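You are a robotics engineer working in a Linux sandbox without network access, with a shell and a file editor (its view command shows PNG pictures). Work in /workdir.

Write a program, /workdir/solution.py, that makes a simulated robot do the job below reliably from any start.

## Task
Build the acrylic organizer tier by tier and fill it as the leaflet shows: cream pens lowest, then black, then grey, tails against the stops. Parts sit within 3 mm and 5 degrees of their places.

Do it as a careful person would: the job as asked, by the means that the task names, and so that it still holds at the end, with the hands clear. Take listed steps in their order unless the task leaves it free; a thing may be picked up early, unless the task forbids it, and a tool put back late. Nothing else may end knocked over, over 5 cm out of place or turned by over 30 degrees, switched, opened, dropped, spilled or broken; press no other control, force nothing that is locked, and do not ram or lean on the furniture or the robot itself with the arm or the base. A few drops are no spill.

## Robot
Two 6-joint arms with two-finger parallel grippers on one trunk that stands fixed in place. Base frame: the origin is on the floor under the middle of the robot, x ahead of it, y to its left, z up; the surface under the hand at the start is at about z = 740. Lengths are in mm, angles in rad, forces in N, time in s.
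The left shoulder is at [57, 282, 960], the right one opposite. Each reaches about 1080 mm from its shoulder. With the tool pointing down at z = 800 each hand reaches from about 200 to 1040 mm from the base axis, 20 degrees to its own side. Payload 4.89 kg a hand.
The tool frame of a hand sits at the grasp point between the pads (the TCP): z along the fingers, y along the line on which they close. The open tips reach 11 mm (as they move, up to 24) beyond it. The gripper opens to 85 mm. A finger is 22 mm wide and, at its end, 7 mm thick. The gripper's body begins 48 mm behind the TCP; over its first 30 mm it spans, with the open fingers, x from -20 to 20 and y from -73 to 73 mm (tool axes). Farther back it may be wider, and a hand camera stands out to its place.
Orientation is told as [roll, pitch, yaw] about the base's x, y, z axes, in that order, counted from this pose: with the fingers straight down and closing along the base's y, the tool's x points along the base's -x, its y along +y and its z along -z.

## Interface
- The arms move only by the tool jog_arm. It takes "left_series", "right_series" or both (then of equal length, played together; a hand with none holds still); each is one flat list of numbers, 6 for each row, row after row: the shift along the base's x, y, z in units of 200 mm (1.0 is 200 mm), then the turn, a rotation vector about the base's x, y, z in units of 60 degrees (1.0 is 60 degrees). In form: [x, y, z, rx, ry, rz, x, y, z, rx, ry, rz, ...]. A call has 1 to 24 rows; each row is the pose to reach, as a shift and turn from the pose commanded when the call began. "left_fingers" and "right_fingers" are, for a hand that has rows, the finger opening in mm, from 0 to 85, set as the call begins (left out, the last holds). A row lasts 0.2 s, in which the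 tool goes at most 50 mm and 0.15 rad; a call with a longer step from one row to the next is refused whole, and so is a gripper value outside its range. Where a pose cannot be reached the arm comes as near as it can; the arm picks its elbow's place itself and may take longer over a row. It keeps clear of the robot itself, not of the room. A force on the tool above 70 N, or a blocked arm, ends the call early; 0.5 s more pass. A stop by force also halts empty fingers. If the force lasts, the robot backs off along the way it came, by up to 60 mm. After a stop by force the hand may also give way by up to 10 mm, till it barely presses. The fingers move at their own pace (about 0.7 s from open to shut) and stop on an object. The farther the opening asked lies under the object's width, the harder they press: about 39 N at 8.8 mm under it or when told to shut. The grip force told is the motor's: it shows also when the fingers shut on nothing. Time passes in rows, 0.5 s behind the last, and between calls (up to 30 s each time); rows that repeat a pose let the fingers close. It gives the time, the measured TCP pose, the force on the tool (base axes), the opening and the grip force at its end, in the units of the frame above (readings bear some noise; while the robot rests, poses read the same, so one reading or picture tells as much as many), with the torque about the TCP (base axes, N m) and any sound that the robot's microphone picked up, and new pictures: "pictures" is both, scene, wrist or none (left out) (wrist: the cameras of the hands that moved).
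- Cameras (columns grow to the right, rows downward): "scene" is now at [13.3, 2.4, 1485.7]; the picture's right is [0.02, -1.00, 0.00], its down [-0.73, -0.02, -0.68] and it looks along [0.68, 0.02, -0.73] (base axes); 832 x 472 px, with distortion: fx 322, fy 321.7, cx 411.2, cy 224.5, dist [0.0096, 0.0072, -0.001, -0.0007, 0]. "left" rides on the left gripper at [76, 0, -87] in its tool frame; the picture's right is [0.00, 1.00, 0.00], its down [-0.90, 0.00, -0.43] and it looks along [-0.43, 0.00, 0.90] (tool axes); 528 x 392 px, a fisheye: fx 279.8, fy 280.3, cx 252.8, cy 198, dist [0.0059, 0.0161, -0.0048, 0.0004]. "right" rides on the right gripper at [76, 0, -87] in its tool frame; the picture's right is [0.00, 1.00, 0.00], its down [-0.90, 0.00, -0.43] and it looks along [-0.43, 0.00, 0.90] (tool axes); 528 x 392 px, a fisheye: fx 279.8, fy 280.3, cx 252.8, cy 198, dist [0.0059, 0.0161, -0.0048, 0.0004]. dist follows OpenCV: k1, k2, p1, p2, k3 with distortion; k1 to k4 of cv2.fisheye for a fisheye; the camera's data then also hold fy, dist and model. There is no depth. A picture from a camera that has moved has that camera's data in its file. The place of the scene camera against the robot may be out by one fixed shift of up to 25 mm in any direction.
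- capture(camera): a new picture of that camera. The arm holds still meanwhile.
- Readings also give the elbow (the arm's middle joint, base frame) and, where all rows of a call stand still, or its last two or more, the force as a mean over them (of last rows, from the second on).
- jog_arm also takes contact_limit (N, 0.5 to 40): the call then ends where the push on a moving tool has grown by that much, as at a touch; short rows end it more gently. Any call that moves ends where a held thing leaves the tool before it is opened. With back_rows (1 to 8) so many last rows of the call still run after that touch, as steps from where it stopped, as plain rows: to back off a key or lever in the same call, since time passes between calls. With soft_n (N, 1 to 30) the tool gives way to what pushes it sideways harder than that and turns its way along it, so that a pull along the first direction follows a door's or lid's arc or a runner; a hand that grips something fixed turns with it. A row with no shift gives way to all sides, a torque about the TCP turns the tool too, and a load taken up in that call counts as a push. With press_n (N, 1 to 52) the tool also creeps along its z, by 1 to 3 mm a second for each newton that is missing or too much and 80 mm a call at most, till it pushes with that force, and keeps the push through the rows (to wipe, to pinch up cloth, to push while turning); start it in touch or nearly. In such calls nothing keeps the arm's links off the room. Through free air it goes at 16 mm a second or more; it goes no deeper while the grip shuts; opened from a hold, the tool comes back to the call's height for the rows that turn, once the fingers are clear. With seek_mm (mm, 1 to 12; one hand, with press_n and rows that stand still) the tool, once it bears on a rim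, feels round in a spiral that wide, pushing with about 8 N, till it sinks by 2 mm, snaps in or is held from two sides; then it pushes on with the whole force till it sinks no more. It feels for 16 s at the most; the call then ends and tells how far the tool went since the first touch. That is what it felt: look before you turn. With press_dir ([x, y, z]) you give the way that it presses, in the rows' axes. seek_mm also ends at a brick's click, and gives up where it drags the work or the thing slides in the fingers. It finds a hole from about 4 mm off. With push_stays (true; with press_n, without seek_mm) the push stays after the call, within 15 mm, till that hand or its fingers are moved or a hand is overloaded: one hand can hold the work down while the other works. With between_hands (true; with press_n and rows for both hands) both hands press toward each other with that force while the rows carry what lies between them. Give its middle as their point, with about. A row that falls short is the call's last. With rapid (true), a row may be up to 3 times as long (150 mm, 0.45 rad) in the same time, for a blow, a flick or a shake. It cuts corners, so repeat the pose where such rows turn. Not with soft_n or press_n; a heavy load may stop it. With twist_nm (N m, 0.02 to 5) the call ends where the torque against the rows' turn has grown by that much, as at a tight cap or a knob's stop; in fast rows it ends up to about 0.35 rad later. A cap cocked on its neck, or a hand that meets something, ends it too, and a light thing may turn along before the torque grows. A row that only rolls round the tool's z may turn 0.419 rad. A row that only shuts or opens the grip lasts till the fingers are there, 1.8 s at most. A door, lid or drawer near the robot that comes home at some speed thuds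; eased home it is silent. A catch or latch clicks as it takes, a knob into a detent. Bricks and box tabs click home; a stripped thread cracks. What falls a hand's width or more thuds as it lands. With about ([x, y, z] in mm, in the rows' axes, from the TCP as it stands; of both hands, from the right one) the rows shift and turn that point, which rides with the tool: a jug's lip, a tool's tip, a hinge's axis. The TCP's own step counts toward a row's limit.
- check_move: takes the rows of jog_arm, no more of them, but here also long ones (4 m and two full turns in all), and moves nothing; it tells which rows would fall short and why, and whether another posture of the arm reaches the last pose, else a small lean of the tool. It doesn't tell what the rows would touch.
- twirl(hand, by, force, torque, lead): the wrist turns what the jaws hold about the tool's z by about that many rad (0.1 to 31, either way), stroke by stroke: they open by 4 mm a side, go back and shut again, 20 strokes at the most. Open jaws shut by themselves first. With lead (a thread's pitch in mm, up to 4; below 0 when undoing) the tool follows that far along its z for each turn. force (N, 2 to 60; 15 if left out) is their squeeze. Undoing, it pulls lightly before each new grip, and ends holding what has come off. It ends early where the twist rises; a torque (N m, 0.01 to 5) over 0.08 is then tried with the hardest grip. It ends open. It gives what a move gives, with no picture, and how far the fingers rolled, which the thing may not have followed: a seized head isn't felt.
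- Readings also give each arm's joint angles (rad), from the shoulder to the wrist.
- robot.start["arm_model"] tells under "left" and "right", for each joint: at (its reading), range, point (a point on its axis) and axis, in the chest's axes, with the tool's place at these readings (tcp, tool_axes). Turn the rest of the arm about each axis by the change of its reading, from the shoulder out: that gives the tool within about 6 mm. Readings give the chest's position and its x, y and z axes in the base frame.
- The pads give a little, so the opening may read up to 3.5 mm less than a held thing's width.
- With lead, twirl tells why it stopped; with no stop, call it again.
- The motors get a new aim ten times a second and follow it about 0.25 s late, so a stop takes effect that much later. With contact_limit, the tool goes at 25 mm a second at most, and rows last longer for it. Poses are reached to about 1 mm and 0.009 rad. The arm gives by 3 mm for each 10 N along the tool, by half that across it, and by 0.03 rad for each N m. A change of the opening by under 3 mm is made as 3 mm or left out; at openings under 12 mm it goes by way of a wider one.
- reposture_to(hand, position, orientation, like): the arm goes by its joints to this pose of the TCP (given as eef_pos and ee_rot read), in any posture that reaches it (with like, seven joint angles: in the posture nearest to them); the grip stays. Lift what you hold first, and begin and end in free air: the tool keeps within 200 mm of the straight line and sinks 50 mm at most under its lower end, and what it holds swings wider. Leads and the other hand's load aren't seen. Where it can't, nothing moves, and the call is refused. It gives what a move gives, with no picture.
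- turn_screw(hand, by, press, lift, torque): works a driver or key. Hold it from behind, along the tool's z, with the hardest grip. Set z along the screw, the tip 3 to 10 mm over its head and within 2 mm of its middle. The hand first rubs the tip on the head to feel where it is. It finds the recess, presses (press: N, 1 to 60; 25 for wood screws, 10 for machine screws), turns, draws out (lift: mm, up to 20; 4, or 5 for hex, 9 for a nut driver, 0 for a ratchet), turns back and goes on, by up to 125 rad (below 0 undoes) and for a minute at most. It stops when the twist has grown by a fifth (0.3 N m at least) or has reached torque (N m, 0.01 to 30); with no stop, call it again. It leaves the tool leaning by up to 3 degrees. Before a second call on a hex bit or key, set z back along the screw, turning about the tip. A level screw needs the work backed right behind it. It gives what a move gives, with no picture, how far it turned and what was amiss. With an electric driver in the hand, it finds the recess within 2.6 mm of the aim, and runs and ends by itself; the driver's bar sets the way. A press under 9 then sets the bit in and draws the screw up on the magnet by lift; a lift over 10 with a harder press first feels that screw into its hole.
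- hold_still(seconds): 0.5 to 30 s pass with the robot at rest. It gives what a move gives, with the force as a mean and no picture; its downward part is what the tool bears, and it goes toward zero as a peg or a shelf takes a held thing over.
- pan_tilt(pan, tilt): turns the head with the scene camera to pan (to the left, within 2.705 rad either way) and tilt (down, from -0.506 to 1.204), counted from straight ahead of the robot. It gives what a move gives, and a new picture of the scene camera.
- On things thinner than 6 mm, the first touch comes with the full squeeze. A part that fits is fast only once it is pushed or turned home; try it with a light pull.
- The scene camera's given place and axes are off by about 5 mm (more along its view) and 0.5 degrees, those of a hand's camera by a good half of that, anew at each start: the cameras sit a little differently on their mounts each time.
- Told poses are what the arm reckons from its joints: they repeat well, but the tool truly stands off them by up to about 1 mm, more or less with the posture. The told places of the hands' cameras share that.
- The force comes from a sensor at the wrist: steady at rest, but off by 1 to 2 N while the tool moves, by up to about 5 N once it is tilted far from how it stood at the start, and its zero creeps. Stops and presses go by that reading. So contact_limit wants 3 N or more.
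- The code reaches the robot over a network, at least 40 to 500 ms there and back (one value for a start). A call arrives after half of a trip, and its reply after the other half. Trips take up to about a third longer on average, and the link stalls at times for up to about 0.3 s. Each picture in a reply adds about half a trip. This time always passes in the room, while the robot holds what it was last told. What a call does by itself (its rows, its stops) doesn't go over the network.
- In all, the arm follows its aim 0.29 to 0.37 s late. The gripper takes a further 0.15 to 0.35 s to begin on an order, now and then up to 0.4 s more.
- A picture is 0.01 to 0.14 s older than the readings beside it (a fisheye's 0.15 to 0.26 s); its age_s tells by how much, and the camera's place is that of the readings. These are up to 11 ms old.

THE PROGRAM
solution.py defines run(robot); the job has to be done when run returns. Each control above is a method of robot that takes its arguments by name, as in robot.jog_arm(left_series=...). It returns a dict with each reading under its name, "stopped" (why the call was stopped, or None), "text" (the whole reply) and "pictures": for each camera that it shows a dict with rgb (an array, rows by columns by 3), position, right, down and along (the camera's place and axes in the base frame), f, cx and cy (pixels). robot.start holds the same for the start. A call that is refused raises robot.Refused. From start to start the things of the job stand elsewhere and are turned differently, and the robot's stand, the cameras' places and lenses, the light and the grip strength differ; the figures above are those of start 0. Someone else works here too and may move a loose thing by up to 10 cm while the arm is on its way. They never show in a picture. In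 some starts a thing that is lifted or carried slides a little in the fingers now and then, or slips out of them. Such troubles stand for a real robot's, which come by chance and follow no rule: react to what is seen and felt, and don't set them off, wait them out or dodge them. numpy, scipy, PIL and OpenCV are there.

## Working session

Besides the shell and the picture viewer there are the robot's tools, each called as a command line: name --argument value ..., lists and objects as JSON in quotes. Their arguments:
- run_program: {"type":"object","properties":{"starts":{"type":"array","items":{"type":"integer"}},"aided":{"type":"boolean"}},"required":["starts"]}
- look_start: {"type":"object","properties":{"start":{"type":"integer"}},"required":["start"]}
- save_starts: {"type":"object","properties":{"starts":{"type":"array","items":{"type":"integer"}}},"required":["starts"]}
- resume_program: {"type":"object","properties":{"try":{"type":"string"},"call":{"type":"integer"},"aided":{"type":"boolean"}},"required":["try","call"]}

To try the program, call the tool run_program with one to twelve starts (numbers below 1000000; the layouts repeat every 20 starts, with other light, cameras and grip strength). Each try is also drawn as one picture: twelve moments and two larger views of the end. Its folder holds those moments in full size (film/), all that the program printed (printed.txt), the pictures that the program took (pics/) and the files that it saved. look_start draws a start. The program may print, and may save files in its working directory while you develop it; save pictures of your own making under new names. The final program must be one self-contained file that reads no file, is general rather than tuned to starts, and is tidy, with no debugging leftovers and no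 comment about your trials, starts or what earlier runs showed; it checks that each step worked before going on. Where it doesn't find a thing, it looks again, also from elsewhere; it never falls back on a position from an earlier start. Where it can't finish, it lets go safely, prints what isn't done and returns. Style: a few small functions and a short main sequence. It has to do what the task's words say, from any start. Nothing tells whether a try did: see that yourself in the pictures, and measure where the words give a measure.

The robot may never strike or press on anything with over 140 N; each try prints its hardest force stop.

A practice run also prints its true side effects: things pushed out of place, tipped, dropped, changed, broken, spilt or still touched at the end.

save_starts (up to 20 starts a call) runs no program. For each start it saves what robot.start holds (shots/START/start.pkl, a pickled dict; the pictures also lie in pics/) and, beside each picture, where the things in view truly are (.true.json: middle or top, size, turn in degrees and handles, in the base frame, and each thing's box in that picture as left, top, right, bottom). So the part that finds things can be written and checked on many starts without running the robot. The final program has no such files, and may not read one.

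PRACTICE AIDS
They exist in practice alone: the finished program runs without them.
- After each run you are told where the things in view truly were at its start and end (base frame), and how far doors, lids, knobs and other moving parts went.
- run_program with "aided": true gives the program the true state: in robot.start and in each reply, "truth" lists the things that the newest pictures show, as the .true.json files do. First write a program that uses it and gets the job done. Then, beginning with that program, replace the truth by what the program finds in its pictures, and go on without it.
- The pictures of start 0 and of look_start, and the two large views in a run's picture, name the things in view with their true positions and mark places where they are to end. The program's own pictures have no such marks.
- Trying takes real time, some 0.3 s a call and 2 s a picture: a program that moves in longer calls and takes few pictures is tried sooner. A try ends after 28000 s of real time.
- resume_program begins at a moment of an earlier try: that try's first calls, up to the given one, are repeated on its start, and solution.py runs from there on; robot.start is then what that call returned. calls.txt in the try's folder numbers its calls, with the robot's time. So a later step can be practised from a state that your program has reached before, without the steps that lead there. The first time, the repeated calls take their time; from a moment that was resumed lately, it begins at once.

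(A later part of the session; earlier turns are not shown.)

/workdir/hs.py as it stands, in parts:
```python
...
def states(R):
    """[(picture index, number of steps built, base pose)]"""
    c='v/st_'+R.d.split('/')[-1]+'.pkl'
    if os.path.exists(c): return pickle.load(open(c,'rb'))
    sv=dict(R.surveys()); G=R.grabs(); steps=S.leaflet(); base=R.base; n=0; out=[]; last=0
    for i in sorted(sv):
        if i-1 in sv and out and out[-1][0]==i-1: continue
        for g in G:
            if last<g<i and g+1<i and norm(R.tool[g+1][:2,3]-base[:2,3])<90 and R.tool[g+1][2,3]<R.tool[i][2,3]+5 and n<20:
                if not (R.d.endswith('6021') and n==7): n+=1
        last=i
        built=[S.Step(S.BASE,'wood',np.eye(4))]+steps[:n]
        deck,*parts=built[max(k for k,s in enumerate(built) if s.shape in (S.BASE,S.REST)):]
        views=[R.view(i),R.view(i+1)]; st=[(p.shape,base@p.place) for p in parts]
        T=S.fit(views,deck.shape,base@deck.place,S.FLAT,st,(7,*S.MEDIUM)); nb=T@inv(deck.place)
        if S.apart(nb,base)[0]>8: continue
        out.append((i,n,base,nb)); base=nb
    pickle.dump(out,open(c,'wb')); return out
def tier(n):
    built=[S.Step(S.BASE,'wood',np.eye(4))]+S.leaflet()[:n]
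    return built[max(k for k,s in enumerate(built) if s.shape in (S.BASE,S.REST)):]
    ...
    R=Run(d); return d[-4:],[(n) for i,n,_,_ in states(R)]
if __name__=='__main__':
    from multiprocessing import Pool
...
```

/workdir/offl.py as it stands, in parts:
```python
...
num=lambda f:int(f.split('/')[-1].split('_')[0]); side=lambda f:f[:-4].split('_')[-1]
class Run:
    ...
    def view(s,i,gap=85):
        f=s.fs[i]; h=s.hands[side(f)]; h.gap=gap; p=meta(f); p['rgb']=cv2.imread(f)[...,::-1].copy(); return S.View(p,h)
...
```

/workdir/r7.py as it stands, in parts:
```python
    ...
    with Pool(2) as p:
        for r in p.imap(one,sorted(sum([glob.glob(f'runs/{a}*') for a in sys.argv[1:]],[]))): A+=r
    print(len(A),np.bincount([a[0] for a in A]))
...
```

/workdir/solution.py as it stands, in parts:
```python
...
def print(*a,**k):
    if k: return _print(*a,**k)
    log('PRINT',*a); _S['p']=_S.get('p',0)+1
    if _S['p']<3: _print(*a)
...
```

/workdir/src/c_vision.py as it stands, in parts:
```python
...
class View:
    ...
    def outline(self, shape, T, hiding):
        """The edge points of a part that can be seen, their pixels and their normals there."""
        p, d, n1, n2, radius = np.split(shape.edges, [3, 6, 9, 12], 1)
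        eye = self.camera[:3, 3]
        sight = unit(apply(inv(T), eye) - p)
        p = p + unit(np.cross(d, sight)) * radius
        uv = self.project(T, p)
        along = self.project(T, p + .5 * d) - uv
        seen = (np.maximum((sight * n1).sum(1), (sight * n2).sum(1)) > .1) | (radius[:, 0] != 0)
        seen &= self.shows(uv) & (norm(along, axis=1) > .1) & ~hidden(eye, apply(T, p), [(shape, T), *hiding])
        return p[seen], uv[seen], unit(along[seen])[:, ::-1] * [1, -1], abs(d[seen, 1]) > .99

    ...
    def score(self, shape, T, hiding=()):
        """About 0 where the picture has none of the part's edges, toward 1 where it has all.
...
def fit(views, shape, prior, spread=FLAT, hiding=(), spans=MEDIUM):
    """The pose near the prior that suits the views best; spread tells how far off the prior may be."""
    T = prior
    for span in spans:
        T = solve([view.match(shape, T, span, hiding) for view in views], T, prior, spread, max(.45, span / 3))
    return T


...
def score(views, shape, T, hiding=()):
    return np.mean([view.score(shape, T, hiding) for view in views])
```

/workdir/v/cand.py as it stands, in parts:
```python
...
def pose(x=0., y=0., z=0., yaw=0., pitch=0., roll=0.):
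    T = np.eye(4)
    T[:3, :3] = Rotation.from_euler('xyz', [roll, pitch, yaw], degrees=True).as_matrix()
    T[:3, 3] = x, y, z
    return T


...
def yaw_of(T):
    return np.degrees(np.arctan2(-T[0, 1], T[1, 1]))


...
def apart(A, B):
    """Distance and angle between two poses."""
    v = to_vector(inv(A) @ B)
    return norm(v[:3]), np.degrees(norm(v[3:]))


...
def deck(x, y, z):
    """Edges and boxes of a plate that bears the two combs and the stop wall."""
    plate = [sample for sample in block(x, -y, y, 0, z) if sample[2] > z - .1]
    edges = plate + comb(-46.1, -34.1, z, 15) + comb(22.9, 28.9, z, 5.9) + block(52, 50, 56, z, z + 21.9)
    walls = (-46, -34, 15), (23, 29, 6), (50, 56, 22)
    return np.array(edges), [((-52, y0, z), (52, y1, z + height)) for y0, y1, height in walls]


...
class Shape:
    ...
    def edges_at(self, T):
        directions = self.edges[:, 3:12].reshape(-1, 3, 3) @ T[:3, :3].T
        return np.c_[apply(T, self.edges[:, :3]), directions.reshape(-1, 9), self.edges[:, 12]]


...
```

View /workdir/v/a.png

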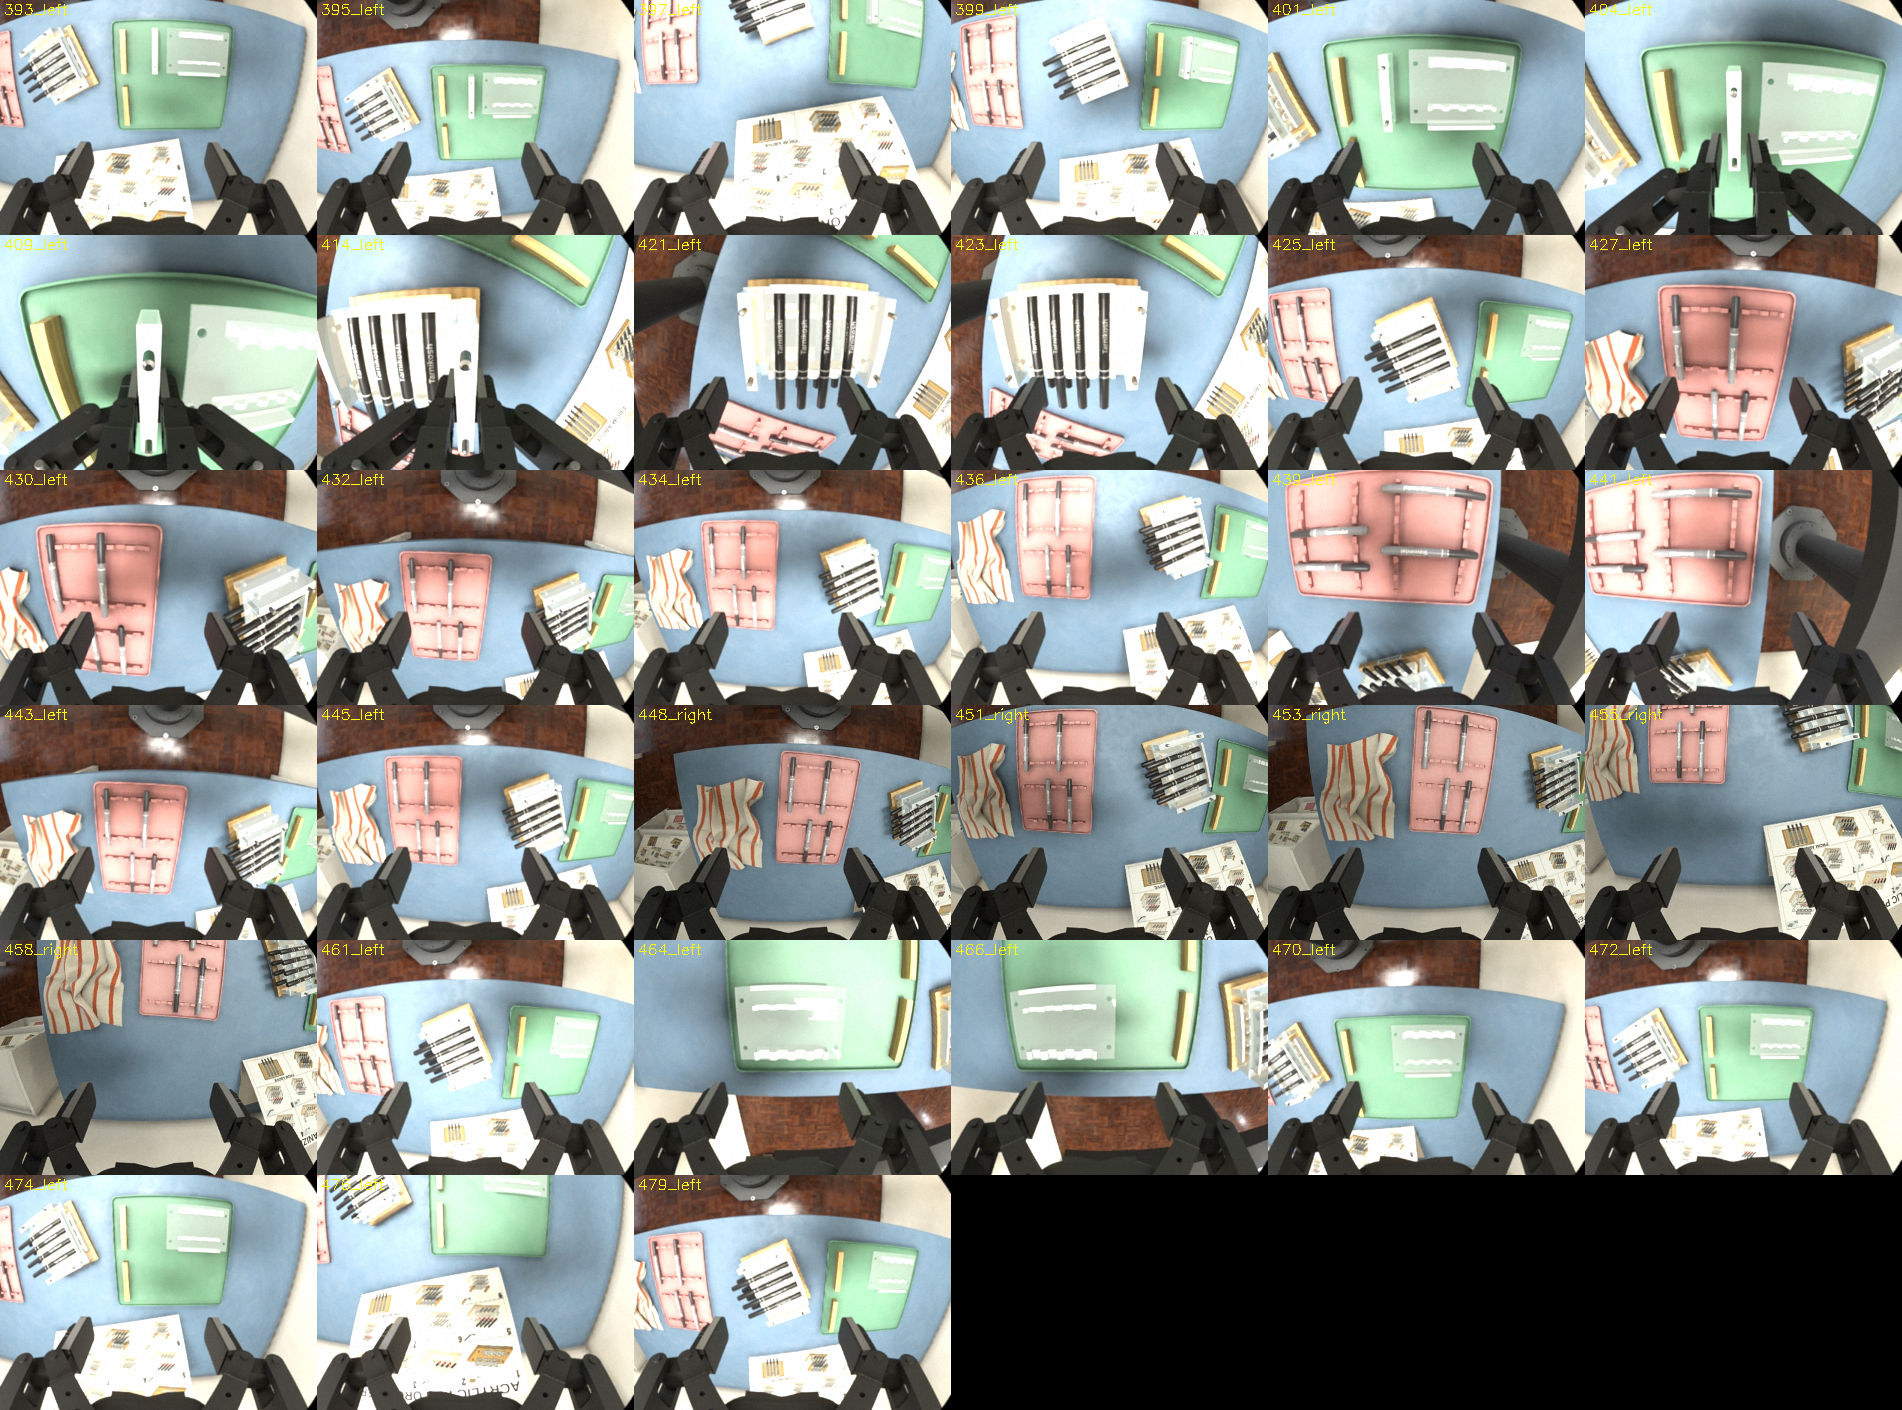

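```bash
cd /workdir && sed -i 's/abs(d\[seen, 1\]) > .99/abs(d[seen, 1]) > .98/' src/c_vision.py && ./mk.sh final && cp solution.py v/cand.py && cat > r8.py <<'E'
from hs import *
from multiprocessing import Pool
def one(d):
    R=Run(d); rec=[]; rng=np.random.default_rng(0)
    for i,n,prev,base in states(R):
        views=[R.view(i),R.view(i+1)]; tt=tier(n); deck=tt[0]
        st=lambda B,ps=tt:[(p.shape,B@p.place) for p in ps]
        W=S.Shape('tier',np.vstack([p.shape.edges_at(p.place) for p in tt]))
        A=S.fit(views,deck.shape,prev@deck.place,S.FLAT,st(prev,tt[1:]),(7,*S.MEDIUM))@inv(deck.place)
        B=S.fit(views,W,prev,S.FLAT,st(prev),(7,*S.MEDIUM))
        C=S.fit(views,deck.shape,B@deck.place,S.FLAT,st(B,tt[1:]),S.NARROW)@inv(deck.place)
        sA=min(v.score(deck.shape,A@deck.place,st(A,tt[1:])) for v in views); sB=min(v.score(W,B,st(B)) for v in views); sC=min(v.score(W,C,st(C)) for v in views)
        a=rng.uniform(0,6.28); r=rng.uniform(8,60); M=prev@S.pose(r*np.cos(a),r*np.sin(a),0,rng.uniform(-3,3))
        N=S.fit(views,W,M,S.FLAT,st(M),(7,*S.MEDIUM)); sN=min(v.score(W,N,st(N)) for v in views)
        M=prev@S.pose(26*rng.choice((-1,1)),0); N2=S.fit(views,W,M,S.FLAT,st(M),(7,*S.MEDIUM)); sN2=min(v.score(W,N2,st(N2)) for v in views)
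        f=lambda T:(*T[:2,3],S.yaw_of(T))
        rec.append(dict(run=d[5:8]+'/'+d[-4:],pic=num(R.fs[i]),n=n,side=side(R.fs[i]),A=f(inv(prev)@A),B=f(inv(prev)@B),C=f(inv(prev)@C),sA=sA,sB=sB,sC=sC,sN=sN if S.apart(N,A)[0]>3 else 0,sN2=sN2))
    return rec
if __name__=='__main__':
    A=[]
    with Pool(2) as p:
        for r in p.imap(one,sorted(sum([glob.glob(f'runs/{a}*') for a in sys.argv[1:]],[]))): A+=r
    pickle.dump(A,open('v/r8.pkl','wb'))
    for k in ('sA','sB','sC','sN','sN2'): print(k,np.percentile([r[k] for r in A],[0,1,5,50,95,99,100]).round(2))
    for k in 'BC':
        D=np.array([np.subtract(r[k],r['A']) for r in A]); print(k,'-A mean',D.mean(0).round(2),'sd',D.std(0).round(2),'max',abs(D).max(0).round(2))
    for r in sorted(A,key=lambda r:r['sA'])[:8]+sorted(A,key=lambda r:r['sB'])[:4]+sorted(A,key=lambda r:-r['sN2'])[:3]: print({k:(np.round(v,2).tolist() if k not in('run','side') else v) for k,v in r.items()})
E
time SOL=v/cand.py python3 r8.py 025 027 023_start5009 023_start5015
```

```text
1099 solution.py
sA [0.   0.12 0.47 0.64 0.78 0.82 0.85]
sB [0.   0.13 0.57 0.68 0.78 0.82 0.85]
sC [0.   0.13 0.56 0.69 0.78 0.82 0.85]
sN [0.   0.   0.   0.   0.21 0.28 0.32]
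sN2 [0.   0.   0.24 0.38 0.47 0.52 0.55]
B -A mean [-0.03  0.   -0.  ] sd [0.17 0.04 0.07] max [0.78 0.55 0.47]
C -A mean [0. 0. 0.] sd [0.02 0.03 0.01] max [0.25 0.59 0.15]
{'run': '027/6021', 'pic': 384, 'n': 7, 'side': 'left', 'A': [0.01, -0.12, -0.04], 'B': [0.01, -0.12, -0.04], 'C': [0.01, -0.15, -0.05], 'sA': 0.0, 'sB': 0.0, 'sC': 0.0, 'sN': 0.16, 'sN2': 0.0}
{'run': '027/6021', 'pic': 421, 'n': 7, 'side': 'left', 'A': [-0.52, -0.1, 0.21], 'B': [-0.52, -0.1, 0.21], 'C': [-0.53, -0.1, 0.2], 'sA': 0.0, 'sB': 0.0, 'sC': 0.0, 'sN': 0.0, 'sN2': 0.0}
{'run': '027/6021', 'pic': 439, 'n': 7, 'side': 'left', 'A': [-0.0, -0.0, -0.0], 'B': [0.0, 0.0, -0.0], 'C': [0.0, 0.0, -0.0], 'sA': 0.0, 'sB': 0.0, 'sC': 0.0, 'sN': 0.0, 'sN2': 0.0}
{'run': '027/6021', 'pic': 464, 'n': 7, 'side': 'left', 'A': [-2.2, 0.9, -0.22], 'B': [-2.2, 0.88, -0.26], 'C': [-2.19, 0.89, -0.21], 'sA': 0.0, 'sB': 0.0, 'sC': 0.0, 'sN': 0.0, 'sN2': 0.0}
{'run': '027/6021', 'pic': 360, 'n': 7, 'side': 'left', 'A': [-1.09, -1.52, -0.34], 'B': [-1.09, -1.57, -0.37], 'C': [-1.1, -1.56, -0.35], 'sA': 0.07, 'sB': 0.08, 'sC': 0.08, 'sN': 0.0, 'sN2': 0.0}
{'run': '027/6021', 'pic': 427, 'n': 7, 'side': 'left', 'A': [1.0, -0.67, -0.12], 'B': [1.0, -0.67, -0.12], 'C': [0.99, -0.67, -0.11], 'sA': 0.16, 'sB': 0.16, 'sC': 0.15, 'sN': 0.0, 'sN2': 0.0}
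{'run': '025/6022', 'pic': 607, 'n': 18, 'side': 'right', 'A': [0.38, 0.01, 0.01], 'B': [0.48, 0.0, 0.2], 'C': [0.37, 0.02, 0.01], 'sA': 0.32, 'sB': 0.41, 'sC': 0.4, 'sN': 0.0, 'sN2': 0.0}
{'run': '025/6022', 'pic': 579, 'n': 18, 'side': 'right', 'A': [-0.85, -0.95, 0.03], 'B': [-0.74, -1.04, 0.23], 'C': [-0.86, -0.94, 0.03], 'sA': 0.38, 'sB': 0.43, 'sC': 0.44, 'sN': 0.0, 'sN2': 0.26}
{'run': '027/6021', 'pic': 384, 'n': 7, 'side': 'left', 'A': [0.01, -0.12, -0.04], 'B': [0.01, -0.12, -0.04], 'C': [0.01, -0.15, -0.05], 'sA': 0.0, 'sB': 0.0, 'sC': 0.0, 'sN': 0.16, 'sN2': 0.0}
{'run': '027/6021', 'pic': 421, 'n': 7, 'side': 'left', 'A': [-0.52, -0.1, 0.21], 'B': [-0.52, -0.1, 0.21], 'C': [-0.53, -0.1, 0.2], 'sA': 0.0, 'sB': 0.0, 'sC': 0.0, 'sN': 0.0, 'sN2': 0.0}
{'run': '027/6021', 'pic': 439, 'n': 7, 'side': 'left', 'A': [-0.0, -0.0, -0.0], 'B': [0.0, 0.0, -0.0], 'C': [0.0, 0.0, -0.0], 'sA': 0.0, 'sB': 0.0, 'sC': 0.0, 'sN': 0.0, 'sN2': 0.0}
{'run': '027/6021', 'pic': 464, 'n': 7, 'side': 'left', 'A': [-2.2, 0.9, -0.22], 'B': [-2.2, 0.88, -0.26], 'C': [-2.19, 0.89, -0.21], 'sA': 0.0, 'sB': 0.0, 'sC': 0.0, 'sN': 0.0, 'sN2': 0.0}
{'run': '025/6025', 'pic': 155, 'n': 4, 'side': 'left', 'A': [-0.24, -1.04, 0.53], 'B': [-0.54, -1.03, 0.47], 'C': [-0.24, -1.04, 0.53], 'sA': 0.72, 'sB': 0.75, 'sC': 0.72, 'sN': 0.0, 'sN2': 0.55}
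{'run': '023/5015', 'pic': 157, 'n': 4, 'side': 'left', 'A': [-0.44, 0.63, -0.43], 'B': [-0.41, 0.64, -0.36], 'C': [-0.44, 0.63, -0.43], 'sA': 0.7, 'sB': 0.73, 'sC': 0.73, 'sN': 0.0, 'sN2': 0.54}
{'run': '027/7010', 'pic': 67, 'n': 0, 'side': 'right', 'A': [-0.57, 1.43, -0.18], 'B': [-0.57, 1.4, -0.18], 'C': [-0.58, 1.44, -0.18], 'sA': 0.82, 'sB': 0.82, 'sC': 0.82, 'sN': 0.0, 'sN2': 0.54}
real	3m22.078s
user	6m24.789s
sys	0m0.891s
```

```bash
cd /workdir && sed -i "s/R.d.endswith('6021')/R.d.endswith('025_start6021')/" hs.py && rm v/st_027_start6021.pkl && sed -i 's/\[:8\]+sorted(A,key=lambda r:r\[.sB.\])\[:4\]+sorted(A,key=lambda r:-r\[.sN2.\])\[:3\]/[:9]/' r8.py && time SOL=v/cand.py python3 r8.py 027
```

```text
sA [0.   0.   0.43 0.62 0.76 0.79 0.82]
sB [0.   0.   0.53 0.68 0.76 0.79 0.82]
sC [0.   0.   0.53 0.68 0.76 0.79 0.82]
sN [0.   0.   0.   0.   0.22 0.28 0.35]
sN2 [0.   0.   0.14 0.36 0.45 0.49 0.54]
B -A mean [-0.01  0.01 -0.02] sd [0.18 0.06 0.08] max [0.73 0.28 0.27]
C -A mean [ 0. -0. -0.] sd [0.01 0.02 0.01] max [0.04 0.09 0.04]
{'run': '027/6021', 'pic': 439, 'n': 13, 'side': 'left', 'A': [0.0, -0.0, 0.0], 'B': [0.0, 0.0, 0.0], 'C': [0.0, -0.0, 0.0], 'sA': 0.0, 'sB': 0.0, 'sC': 0.0, 'sN': 0.0, 'sN2': 0.0}
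{'run': '027/6021', 'pic': 464, 'n': 13, 'side': 'left', 'A': [-2.18, 1.0, -0.18], 'B': [-2.04, 0.8, -0.41], 'C': [-2.19, 0.95, -0.19], 'sA': 0.0, 'sB': 0.0, 'sC': 0.0, 'sN': 0.0, 'sN2': 0.0}
{'run': '027/6021', 'pic': 421, 'n': 13, 'side': 'left', 'A': [-0.44, -0.08, 0.19], 'B': [0.24, 0.2, 0.02], 'C': [-0.39, -0.07, 0.19], 'sA': 0.24, 'sB': 0.53, 'sC': 0.46, 'sN': 0.0, 'sN2': 0.28}
{'run': '027/6021', 'pic': 384, 'n': 12, 'side': 'left', 'A': [0.07, -0.19, -0.09], 'B': [0.12, -0.09, -0.19], 'C': [0.06, -0.23, -0.09], 'sA': 0.33, 'sB': 0.51, 'sC': 0.51, 'sN': 0.35, 'sN2': 0.31}
{'run': '027/6021', 'pic': 360, 'n': 11, 'side': 'left', 'A': [-1.15, -1.37, -0.3], 'B': [-0.85, -1.6, -0.46], 'C': [-1.11, -1.46, -0.34], 'sA': 0.37, 'sB': 0.53, 'sC': 0.53, 'sN': 0.0, 'sN2': 0.42}
{'run': '027/6021', 'pic': 427, 'n': 13, 'side': 'left', 'A': [0.94, -0.72, -0.13], 'B': [1.67, -0.52, -0.19], 'C': [0.93, -0.74, -0.13], 'sA': 0.43, 'sB': 0.47, 'sC': 0.42, 'sN': 0.0, 'sN2': 0.14}
{'run': '027/6022', 'pic': 406, 'n': 13, 'side': 'left', 'A': [0.07, -0.02, 0.01], 'B': [0.24, -0.09, 0.05], 'C': [0.06, -0.01, 0.01], 'sA': 0.47, 'sB': 0.6, 'sC': 0.6, 'sN': 0.0, 'sN2': 0.22}
{'run': '027/6022', 'pic': 600, 'n': 20, 'side': 'left', 'A': [0.1, -1.03, -0.58], 'B': [0.16, -1.04, -0.56], 'C': [0.11, -1.0, -0.58], 'sA': 0.47, 'sB': 0.61, 'sC': 0.61, 'sN': 0.0, 'sN2': 0.29}
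{'run': '027/7001', 'pic': 605, 'n': 20, 'side': 'left', 'A': [0.1, -0.14, -0.05], 'B': [-0.17, -0.15, 0.0], 'C': [0.09, -0.15, -0.05], 'sA': 0.47, 'sB': 0.6, 'sC': 0.61, 'sN': 0.0, 'sN2': 0.33}
real	0m23.719s
user	0m44.896s
sys	0m0.259s
```

```bash
cd /workdir && ls && cat src/e_job.py
```

```text
c1.py
c2.py
curves.pkl
d1.py
dbg.py
drop.py
ed.py
g1.py
g2.pkl
g2.py
gains.py
geo.py
hs.py
inhand.pkl
lastv.py
lg.sh
lib.py
meas.py
mk.sh
mont.py
mot.py
o1.py
o10.py
o11.py
o12.py
o13.py
o14.py
o15.py
o16.py
o17.py
o18.py
o19.py
o2.py
o3.py
o4.py
o5.py
o6.py
o7.py
o8.py
o9.py
off.py
offl.py
p1.py
p2.py
p3.py
p4.py
p5.py
p6.py
pc.pkl
pens.pkl
pics
proto.py
q1.py
q2.py
q3.py
q4.py
q5.py
q6.py
q7.py
q8.py
q9.py
r1.py
r2.py
r3.py
r4.py
r5.py
r6.py
r7.py
r8.py
runs
rv.py
seq.py
shots
smoke.py
solution.py
src
src_012
src_014
src_018
src_023
src_023_solution.py
src_025
src_025_solution.py
st.py
start0
summ.py
t1.py
t2.py
t3.py
tdrag.py
v
# ---------------------------------------------------------------- the job

class Unfinished(Exception):
    """The job can't go on."""


@dataclass(eq=False)
class Step:
    """A part as the leaflet has it: its place on the base, and the pins that it goes onto."""
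    shape: Shape
    finish: str
    place: np.ndarray
    pins: Shape = None


def leaflet():
    def onto(sides, z0, z1):
        return Shape('pins', np.array([edge for x in sides for edge in pins(x, z0, z1)]))

    steps = []
    for tier, colour in enumerate(('cream', 'black', 'grey')):
        z = BOARD + tier * TIER
        steps += [Step(PEN, colour, pose(x, 29, z + 5.15, roll=-8.2) @ pose(0, -49.2, 6)) for x in NOTCHES]
        side = (RISER, 'acrylic') if tier < 2 else (RAIL, 'wood')
        steps += [Step(*side, pose(x, 0, z), onto([x], z - .7, z + (7 if tier else 10))) for x in SIDES]
        if tier < 2:
            steps.append(Step(REST, 'acrylic', pose(z=z + TIER - PLATE), onto(SIDES, z + 37.5, z + 49)))
    return steps


def grasps(shape, T):
    """The poses in which a hand takes the part at T by its top, the finger tips off the table."""
    top = level(T) if shape is PEN or tilt_of(T) < 3 else T
    found = [top @ grip @ turn @ DOWN for grip in shape.grips for turn in (SAME, HALF_TURN)]
    return [at_height(P, max(P[2, 3], TABLE + 1.5 + tip_reach(shape.width))) for P in found]


def room(shape, grasp, points):
    """How far the hand, on its way down to this grasp, stays from the points."""
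    q = apply(inv(grasp), points)
    boxes = [*hand_boxes(shape.width + PLAY), ((-42, -42, -300), (42, 42, -64)), ((40, -28, -130), (108, 28, -62))]
    outside = [np.maximum(np.subtract(low, q) * (1, 1, 0), q - high).clip(0) for low, high in boxes]
    return norm(outside, axis=2).min()


@dataclass
class Load:
    """A part in the hand: where it lay, and its pose in the tool frame."""
    shape: Shape
    origin: np.ndarray
    held: np.ndarray


SPACE = (-300, -520), (205, 520)    # to work in, from the base; behind it stands the leaflet, beside it a wall
STATIONS = grid((540, 680, 430), range(-400, 401, 200))
PROBES = [(r * np.cos(a), r * np.sin(a)) for r, count in ((0, 1), (1.1, 6), (2.2, 11), (3.2, 16))
          for a in np.linspace(0, 2 * np.pi, count, endpoint=False)]


class Job:
    def __init__(self, robot):
        self.hands = Hand(robot, 'left'), Hand(robot, 'right')
        self.steps, self.built = leaflet(), [Step(BASE, 'wood', SAME)]
        self.hand, self.load, self.base, self.space, self.views = None, None, None, None, []
        self.last_seen, self.astray, self.missed = {}, set(), []

    # ---- what is built so far

    def left_to_do(self):
        return [step for step in self.steps if step not in self.built]

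    def top_tier(self):
        """The highest deck and the parts that stand on it."""
        return self.built[max(i for i, step in enumerate(self.built) if step.shape in (BASE, REST)):]

    def standing(self, steps, but=None):
        return [(step.shape, self.base @ step.place) for step in steps if step is not but]

    def points(self, steps):
        return np.vstack([apply(T, shape.edges[:, :3]) for shape, T in self.standing(steps)])

    def top(self):
        return TABLE if self.base is None else self.points(self.built)[:, 2].max()

    def ceiling(self):
        """The height above which nothing is in the way."""
        return max(TABLE + 70, self.top() + 20)

    def over_base(self, T, margin=0):
        return (abs(apply(inv(self.base), T[:3, 3])[:2]) < np.add(BASE.top[:2], margin)).all()

    def in_space(self, T):
        return (self.space[0] < T[:2, 3]).all() and (T[:2, 3] < self.space[1]).all()

    def masks(self, view, shape, T):
        """Whether the organizer stands before the part at T, or in its place."""
        sight, top = np.linspace(apply(T, shape.top[2] * Z), view.camera[:3, 3], 60), self.top()
        return any(self.over_base(pose(*p), 10) for p in sight if p[2] < top + 10)

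    def may_lie(self, shape, T):
        """Whether a loose part can lie at T: within reach from above, and not where one is built in."""
        deck = self.top_tier()[0]
        lowest = TABLE + (deck.place[2, 3] + deck.shape.top[2] if self.over_base(T) else 0) - 5
        highest = self.ceiling() if self.over_base(T, 40) else TABLE + 70
        built_in = any(other is shape and (abs(apply(inv(P), T[:3, 3])) < (7, 40, 25)).all()
                       and abs(wrap(2 * (yaw_of(T) - yaw_of(P)))) < 12 for other, P in self.standing(self.built))
        return self.in_space(T) and lowest < T[2, 3] < highest and tilt_of(T) < 47 and not built_in

    def final_room(self, shape, T):
        """The room for taking the part at T once the organizer stands at its full height."""
        return room(shape, grasps(shape, T)[0], self.points(self.steps))

    # ---- getting about

    def idle_hand(self):
        return self.hands[self.hand is self.hands[0]]

    def use(self, hand):
        if hand is not self.hand:
            for other in self.hands:
                if other is not hand:
                    other.park()
            self.hand, self.views = hand, []

    def travel(self, goal, fingers=None):
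        """Goes up till the fingers and their load clear everything, across, and down to the goal."""
        hand, z = self.hand, self.ceiling() + 25
        if self.load:
            hangs = max(T[2, 3] - self.load.shape.edges_at(T @ self.load.held)[:, 2].min() for T in (hand.aim, goal))
            z = self.ceiling() + 15 + hangs
        for T in [backed(P, max(0, z - P[2, 3]) / -P[2, 2]) for P in (hand.aim, goal)]:
            if max(apart(hand.aim, T)) > 3 and max(apart(T, goal)) > 3 and not hand.move(hand.reachable(T), wait=0):
                return False
        return hand.move(hand.reachable(goal), fingers=fingers, wait=2)

    def look_from(self, goal):
        self.travel(goal, None if self.load else 85)
        return self.hand.look()

    def look_down(self, T, yaw, aside, height):
        """A view of the place T from that height, the hand turned to yaw and shifted aside."""
        return self.look_from(pose(*T[:2, 3], max(T[2, 3] + height, self.ceiling() + 25), yaw) @ pose(10, aside) @ DOWN)

    # ---- finding things

    def overviews(self, near):
        """Views of the table, from over this place first and then from farther and farther off."""
        others = sorted(STATIONS, key=lambda station: norm(station - near))
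        for x, y, z in [(near[0] - 60, near[1], 1000), *((x, y, 1070) for x, y in others)]:
            goal = pose(x, y, z) @ DOWN
            self.use(max(self.hands, key=lambda hand: hand.ease(goal) + 150 * (hand is self.hand)))
            yield self.look_from(goal)

    def loose_parts(self, view, step):
        """The parts for this step that the view shows in the trays or on the table, clear and cramped ones first."""
        shape = step.shape
        found = sightings(view, shape, step.finish, TABLE + (16 if shape is PEN else 4))
        found = [T for T in found if self.in_space(T) and not self.masks(view, shape, T)]
        best = max((view.score(shape, T) for T in found), default=0)
        found.sort(key=lambda T: self.final_room(shape, T) + 1000 * (view.score(shape, T) < .7 * best))
        return [(shape, T) for T in found]

    def stray_parts(self, view, step):
        """The parts for this step that lie out of place on the organizer, on other parts, tilted or fallen over."""
        shape, finish, found = step.shape, step.finish, []
        if shape in FALLEN:
            found += [(FALLEN[shape], T) for T in askew(view, FALLEN[shape], finish, self.may_lie)]
        if shape is not PEN:
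            anywhere = askew(view, shape, finish, self.may_lie)
            found += [(shape, T) for T in anywhere if tilt_of(T) > 4 or T[2, 3] > TABLE + 15]
        on_deck = sightings(view, shape, finish, (self.base @ step.place)[2, 3])
        found += [(shape, T) for T in on_deck if self.over_base(T, 40) and self.may_lie(shape, T)]
        return sorted(found, key=lambda part: -view.score(*part))

    def free_spot(self, view, shape, T):
        """The nearest place to the left or right of T where the view shows bare table, well off the organizer."""
        around_base = grid((-100, 100), range(-70, 71, 10), [0]), grid(range(-90, 91, 10), (-80, 80), [0])
        table = np.nanmedian(view.colours(self.base, np.vstack(around_base)), 0)
        patch = grid(*(np.arange(-half - 30, half + 31, 3) for half in shape.top[:2]), [0])
        for shift in sorted(grid((-100, -50, 0), range(-500, 501, 20)), key=norm):
            spot = at_height(pose(*shift) @ level(T), TABLE)
            bare = norm(unit(view.colours(spot, patch)) - unit(table), axis=1) < .08
            in_reach = self.in_space(spot) and self.hand.posture(raised(spot, 150) @ DOWN)[2] > 0
            if in_reach and bare.mean() > .99 and self.final_room(shape, spot) > 50:
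                return spot
        return None

    def find_base(self):
        """Finds the organizer by its highest deck."""
        deck = self.top_tier()[0]
        for view in self.overviews(np.array([600, 70]) if self.base is None else self.base[:2, 3]):
            T = clearest(view, deck.shape, deck.finish, TABLE + deck.place[2, 3])
            if T is not None:
                self.base = at_height(level(T), TABLE)
                if self.space is None:
                    self.space = (self.base[:2, 3] + SPACE).clip((300, -np.inf))
                return
        raise Unfinished('the base was not found')

    def calibrate(self, hand):
        """Finds how the hand's camera sits on its mount, from views of the bare base."""
        for _ in range(3):
            self.use(hand)
            hand.correction, heading = SAME, hand.posture(self.base @ DOWN)[0]
            views = [self.look_down(self.base, heading + turn, aside, height)
                     for turn, aside, height in ((-110, 0, 130), (0, -30, 170), (0, 25, 90), (110, 0, 130))]
            seen = [clearest(view, BASE, 'wood', TABLE) for view in views]
            if all(T is not None for T in seen):
                matches = [view.match(BASE, T, 1.5) for view, T in zip(views, seen)]
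                scores = [view.score(BASE, T) for view, T in zip(views, seen)]
                T = prior = at_height(level(seen[0]), TABLE)
                for tolerance in (30, 8, 2, .7, .5, .45):
                    T = solve(matches, T, prior, FLAT, tolerance, calibrate=True)
                    if tolerance < 8:
                        matches = [view.match(BASE, T, 2) for view in views]
                if all(view.score(BASE, T) > .8 * alone for view, alone in zip(views, scores)):
                    self.base = T
                    return
            self.find_base()
        raise Unfinished(f'the {hand.side} camera could not be calibrated')

    def survey(self, turn=0):
        """Measures the organizer from two sides, with the hand turned by so much from how it stands."""
        hand, (deck, *parts) = self.hand, self.top_tier()
        for more in (0, 0, 90, 180):
            self.use(hand)
            T, yaw = self.base @ deck.place, yaw_of(hand.aim) + turn + more
            self.views = [self.look_down(T, yaw, aside, 100) for aside in (-35, 35)]
            T = fit(self.views, deck.shape, T, FLAT, self.standing(parts), (7, *MEDIUM))
            self.base = T @ inv(deck.place)
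            if min(view.score(deck.shape, T, self.standing(parts)) for view in self.views) > .25:
                return
            self.find_base()
        raise Unfinished('the organizer could not be measured')

    def sits_right(self, step):
        """Whether the last survey shows this part in its place."""
        shape, place, others = step.shape, self.base @ step.place, self.standing(self.top_tier(), but=step)
        starts = [place @ pose(y=y) for y in (0, -4, -8)] if shape is PEN else [place]
        spread = 4, 4, 3, 2, .01 if shape is PEN else 2, 3
        fits = [fit(self.views, shape, start, spread, others, spans) for start in starts for spans in (NARROW, MEDIUM)]
        T = max(fits, key=lambda P: score(self.views, shape, P, others))
        x, y, z, *turn = to_vector(inv(place) @ T)
        readings = [recognise(view, shape, step.finish, T) for view in self.views]
        backward = all(P is not None and P[:3, 1] @ T[:3, 1] < 0 for P in readings)
        low, high = (-2, 3) if shape is PEN else (-2.5, 2.5)
        near = abs(x) < 2.5 and low < y < high and abs(z) < 3.5 and np.degrees(norm(turn)) < 3
        return near and not backward and score(self.views, shape, T, others) > (.25 if shape is PEN else .4)

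    # ---- handling things

    def choose(self, shape, T, goals, hands):
        """The hand, its pose at the part and the part's goal that leave the arm and the hand most room."""
        def merit(option):
            hand, grasp, goal = option
            ease = min(hand.ease(raised(P, by)) for P in (grasp, goal @ inv(T) @ grasp) for by in (0, 40))
            clearance = min(room(shape, grasp, obstacles), 20)
            own_side = hand.sign * (T - self.base)[1, 3] > 0
            misses = sum(max(apart(grasp, other)) < 15 for other in self.missed)
            return 3 * min(ease, 8) + min(ease, 40) / 4 + clearance + 12 * own_side - 10 * misses

        obstacles = self.points(self.built)
        return max(((hand, grasp, goal) for hand in hands for grasp in grasps(shape, T)
                    for goal in (goals if shape.upright is None else [hand.offer])), key=merit)

    def inspect(self, shape, finish, guess, goals):
        """Measures a part from close by, with the hand ending over it; None if it isn't there or can't be got at."""
        hand, least = self.hand, .36 if shape is PEN else .5
        over = at_height(self.choose(shape, guess, goals, [hand])[1], guess[2, 3])
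        first = self.look_down(over, yaw_of(over), 40, 95 + shape.top[2])
        if shape is not PEN and tilt_of(guess) > 4:
            found = [refit(first, shape, guess)]
        else:
            found = sightings(first, shape, finish, guess[2, 3])
        found = [T for T in found if first.score(shape, T) > .36 and self.may_lie(shape, T)]
        if not found:
            return None
        T = min(found, key=lambda P: apart(P, guess)[0])
        grasp = self.choose(shape, T, goals, [hand])[1]
        clear = room(shape, backed(grasp, 36), self.points(self.built)) > 0
        if not (clear and self.travel(backed(grasp, 55), shape.width + PLAY)):
            return None
        views = first, hand.look()
        T = recognise(views[1], shape, finish, triangulate(views, shape, T))
        return T if T is not None and score(views, shape, T) > least and self.may_lie(shape, T) else None

    def pick(self, shape, T, grasp):
        hand = self.hand
        if max(apart(hand.aim, backed(grasp, 55))) > 12:
            self.travel(backed(grasp, 55))
        held = hand.seize(shape, T, grasp)
        if held is None:
            self.missed.append(grasp)
        else:
            self.load = Load(shape, T, held)
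            hand.move(backed(hand.aim, 40), 10, wait=0)

    def holds(self):
        return self.load is not None and self.hand.gap > self.load.shape.width - 2.5

    def carry(self, T):
        """Brings the load to T; tells whether it is there and still held."""
        return self.holds() and self.travel(T @ inv(self.load.held)) and self.holds()

    def let_go(self):
        self.hand.release(self.load.shape.width)
        self.load = None

    def hand_over(self, bar, goals):
        """Passes a fallen bar to the other hand, which takes it by its top; gives the goal that suits.

        Which side of a rail is its top shows only here: if the other hand sees the holes, the rail is turned round.
        """
        giver, taker, fallen = self.hand, self.idle_hand(), self.load
        for turn in (SAME, HALF_TURN):
            taker.park()
            if not self.carry(giver.offer @ turn):
                return None
            T = giver.at @ fallen.held @ turn @ fallen.shape.upright
            free_end = -np.sign((inv(T) @ giver.at)[1, 3])
            _, grasp, goal = self.choose(replace(bar, grips=[pose(y=16 * free_end) @ bar.grips[0]]), T, goals, [taker])
            taker.move(backed(grasp, 60), fingers=bar.width + 2 * PLAY, wait=2)
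            if bar is RISER or unevenness(taker.look(), T @ pose(0, 36 * free_end, bar.top[2])) < .05:
                break
        held = taker.seize(bar, T, grasp)
        if held is None:
            return taker.park()
        self.let_go()
        self.use(taker)
        self.load = Load(bar, level(fallen.origin), held)
        self.survey()
        return goal

    def slide(self):
        """How far the load has slid down between the fingers."""
        view, load = self.hand.look(), self.load
        return max(np.arange(0, 30, .25), key=lambda z: view.score(load.shape, view.tool @ pose(z=z) @ load.held))

    def base_has_moved(self):
        """Whether the highest deck, as far as the load lets it be seen, is no longer where it was surveyed."""
        view, (deck, *parts) = self.hand.look(), self.top_tier()
        hiding = [*self.standing(parts), (self.load.shape, view.tool @ self.load.held)]
        T = fit([view], deck.shape, self.base @ deck.place, FLAT, hiding, NARROW)
        return self.load.shape.slim and view.score(deck.shape, T, hiding) < .15

    def seat(self, step, turn):
        """Brings the load to its place and feels it home; tells whether it got there."""
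        place = step.place @ turn
        if not self.carry(raised(self.base @ place, 28)) or self.base_has_moved():
            return False
        return self.lay_in(place) if step.shape is PEN else self.push_on(step.pins, place)

    def lay_in(self, place):
        """Lowers the pen into its notches short of the stop wall, and slides it against the wall."""
        hand = self.hand
        short, home = (raised(self.base @ place @ pose(y=y) @ inv(self.load.held), .4) for y in (-3.5, .7))
        hand.move(raised(short, 26), 10)
        early = not hand.move(short, 2, contact_limit=5)
        if not self.holds() or hand.at[2, 3] > short[2, 3] + 7:
            return False
        return hand.move(raised(home, early * (hand.at[2, 3] + 1 - short[2, 3])), 1)

    def push_on(self, pins, place):
        """Lowers the load onto its pins; where it lands on them instead, it is tried a little aside."""
        hand = self.hand
        frame = fit(self.views, pins, self.base, (.8, .8, .05, .02, .02, .8), self.standing(self.top_tier()), NARROW)
        for x, y in PROBES:
            goal = frame @ pose(x, y) @ place @ inv(self.load.held)
            hand.move(at_height(goal, hand.aim[2, 3]), 10)
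            if hand.move(raised(goal, -7), 2, contact_limit=5) or not self.holds():
                break
            short = hand.at[2, 3] - goal[2, 3]
            slid = 0 if short < 4 else self.slide()
            if short < max(4, 2 + slid):
                return True
            hand.move(raised(hand.aim, 7), 10, wait=0)
            if slid > 12:
                break
        return False

    def set_down(self, T):
        """Lays the load down at T."""
        if self.carry(raised(T, 36)):
            self.hand.move(raised(T, -.5) @ inv(self.load.held), 3, contact_limit=5)
        self.let_go()

    def take(self, shape, finish, guess, goals):
        """Tries to take the part that was seen at guess; gives the goal that suits its grasp."""
        self.use(self.choose(shape, guess, goals, self.hands)[0])
        if not self.views:
            self.survey()
        T = self.inspect(shape, finish, guess, goals)
        if T is None:
            return None
        _, grasp, goal = self.choose(shape, T, goals, [self.hand])
        self.last_seen[shape, finish] = T
        self.pick(shape, T, grasp)
        return goal

    def fetch(self, step, goals):
        """Looks for a part for the step till one is there for the taking; gives the goal that suits."""
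        near = self.last_seen.get((step.shape, step.finish), self.base)[:2, 3]
        for thorough in (step in self.astray, True):
            for view in self.overviews(near):
                strays = self.stray_parts(view, step) if thorough else []
                for shape, guess in strays[:3] + self.loose_parts(view, step)[:4]:
                    goal = self.take(shape, step.finish, guess, goals)
                    if goal is not None:
                        return goal
        raise Unfinished(f'no loose {step.finish} {step.shape.name} was found')

    def lose(self, step, T):
        """Notes that the part for this step lies somewhere near T, perhaps fallen."""
        self.astray.add(step)
        self.last_seen[step.shape, step.finish] = T

    def verify(self):
        """Takes back the steps whose parts aren't seen in their places, from whichever side and by either hand."""
        deck, *parts = self.top_tier()
        doubted = parts or [deck] * (deck.shape is REST)
        for hand, turn in product((self.hand, self.idle_hand()), (0, 180)):
            self.use(hand)
            self.survey(turn)
            doubted = [step for step in doubted if not self.sits_right(step)]
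            if not doubted:
                return
        for step in doubted:
            self.built.remove(step)
            self.lose(step, self.base @ step.place)

    def install(self, step):
        """One try at a step."""
        place = self.base @ step.place
        goals = [place, place @ HALF_TURN] if step.shape in (RISER, RAIL) else [place]
        goal = self.fetch(step, goals)
        if not self.load:
            return self.astray.add(step)
        if self.load.shape is not step.shape:
            goal = self.hand_over(step.shape, goals)
        if goal is not None and self.seat(step, inv(place) @ goal):
            self.let_go()
            self.built.append(step)
        elif self.holds():
            self.set_down(self.load.origin)
        else:
            self.load = None
            self.lose(step, self.hand.at)
        self.verify()

    def make_room(self):
        """Moves rails that could not be reached beside the finished tiers out onto the bare table."""
        step = self.steps[-1]
        for _ in range(3):
            view = next(self.overviews(self.base[:2, 3]))
            rails = [T for _, T in self.loose_parts(view, step) if view.score(RAIL, T) > .45]
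            cramped = [T for T in rails if self.final_room(RAIL, T) < 15]
            if not cramped:
                return
            aside = cramped[0][:2, 3] + (0, 2 * (cramped[0] - self.base)[1, 3])
            spot = self.free_spot(next(self.overviews(aside)), RAIL, cramped[0])
            goal = None if spot is None else self.take(RAIL, 'wood', cramped[0], [spot, spot @ HALF_TURN])
            if self.load:
                self.set_down(goal)

    def build(self):
        tries = Counter()
        while self.left_to_do():
            step = self.left_to_do()[0]
            tries[step] += 1
            if tries[step] > 7:
                raise Unfinished(f'a {step.finish} {step.shape.name} could not be put in its place')
            self.install(step)

    def finish(self):
        """Lays down what is still held, clears the hands and tells what isn't done."""
        if self.holds():
            self.set_down(self.load.origin)
        for hand in self.hands:
            hand.park()
        for step in self.left_to_do():
            print(f'Not done: {step.finish} {step.shape.name} at {step.place[:3, 3].round()} on the base.')


def run(robot):
    job = Job(robot)
    try:
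        job.find_base()
        for hand in job.hands:
            job.calibrate(hand)
        job.make_room()
        job.build()
    except (Unfinished, robot.Refused) as reason:
        print(f'Stopped: {reason}.')
    job.finish()
```

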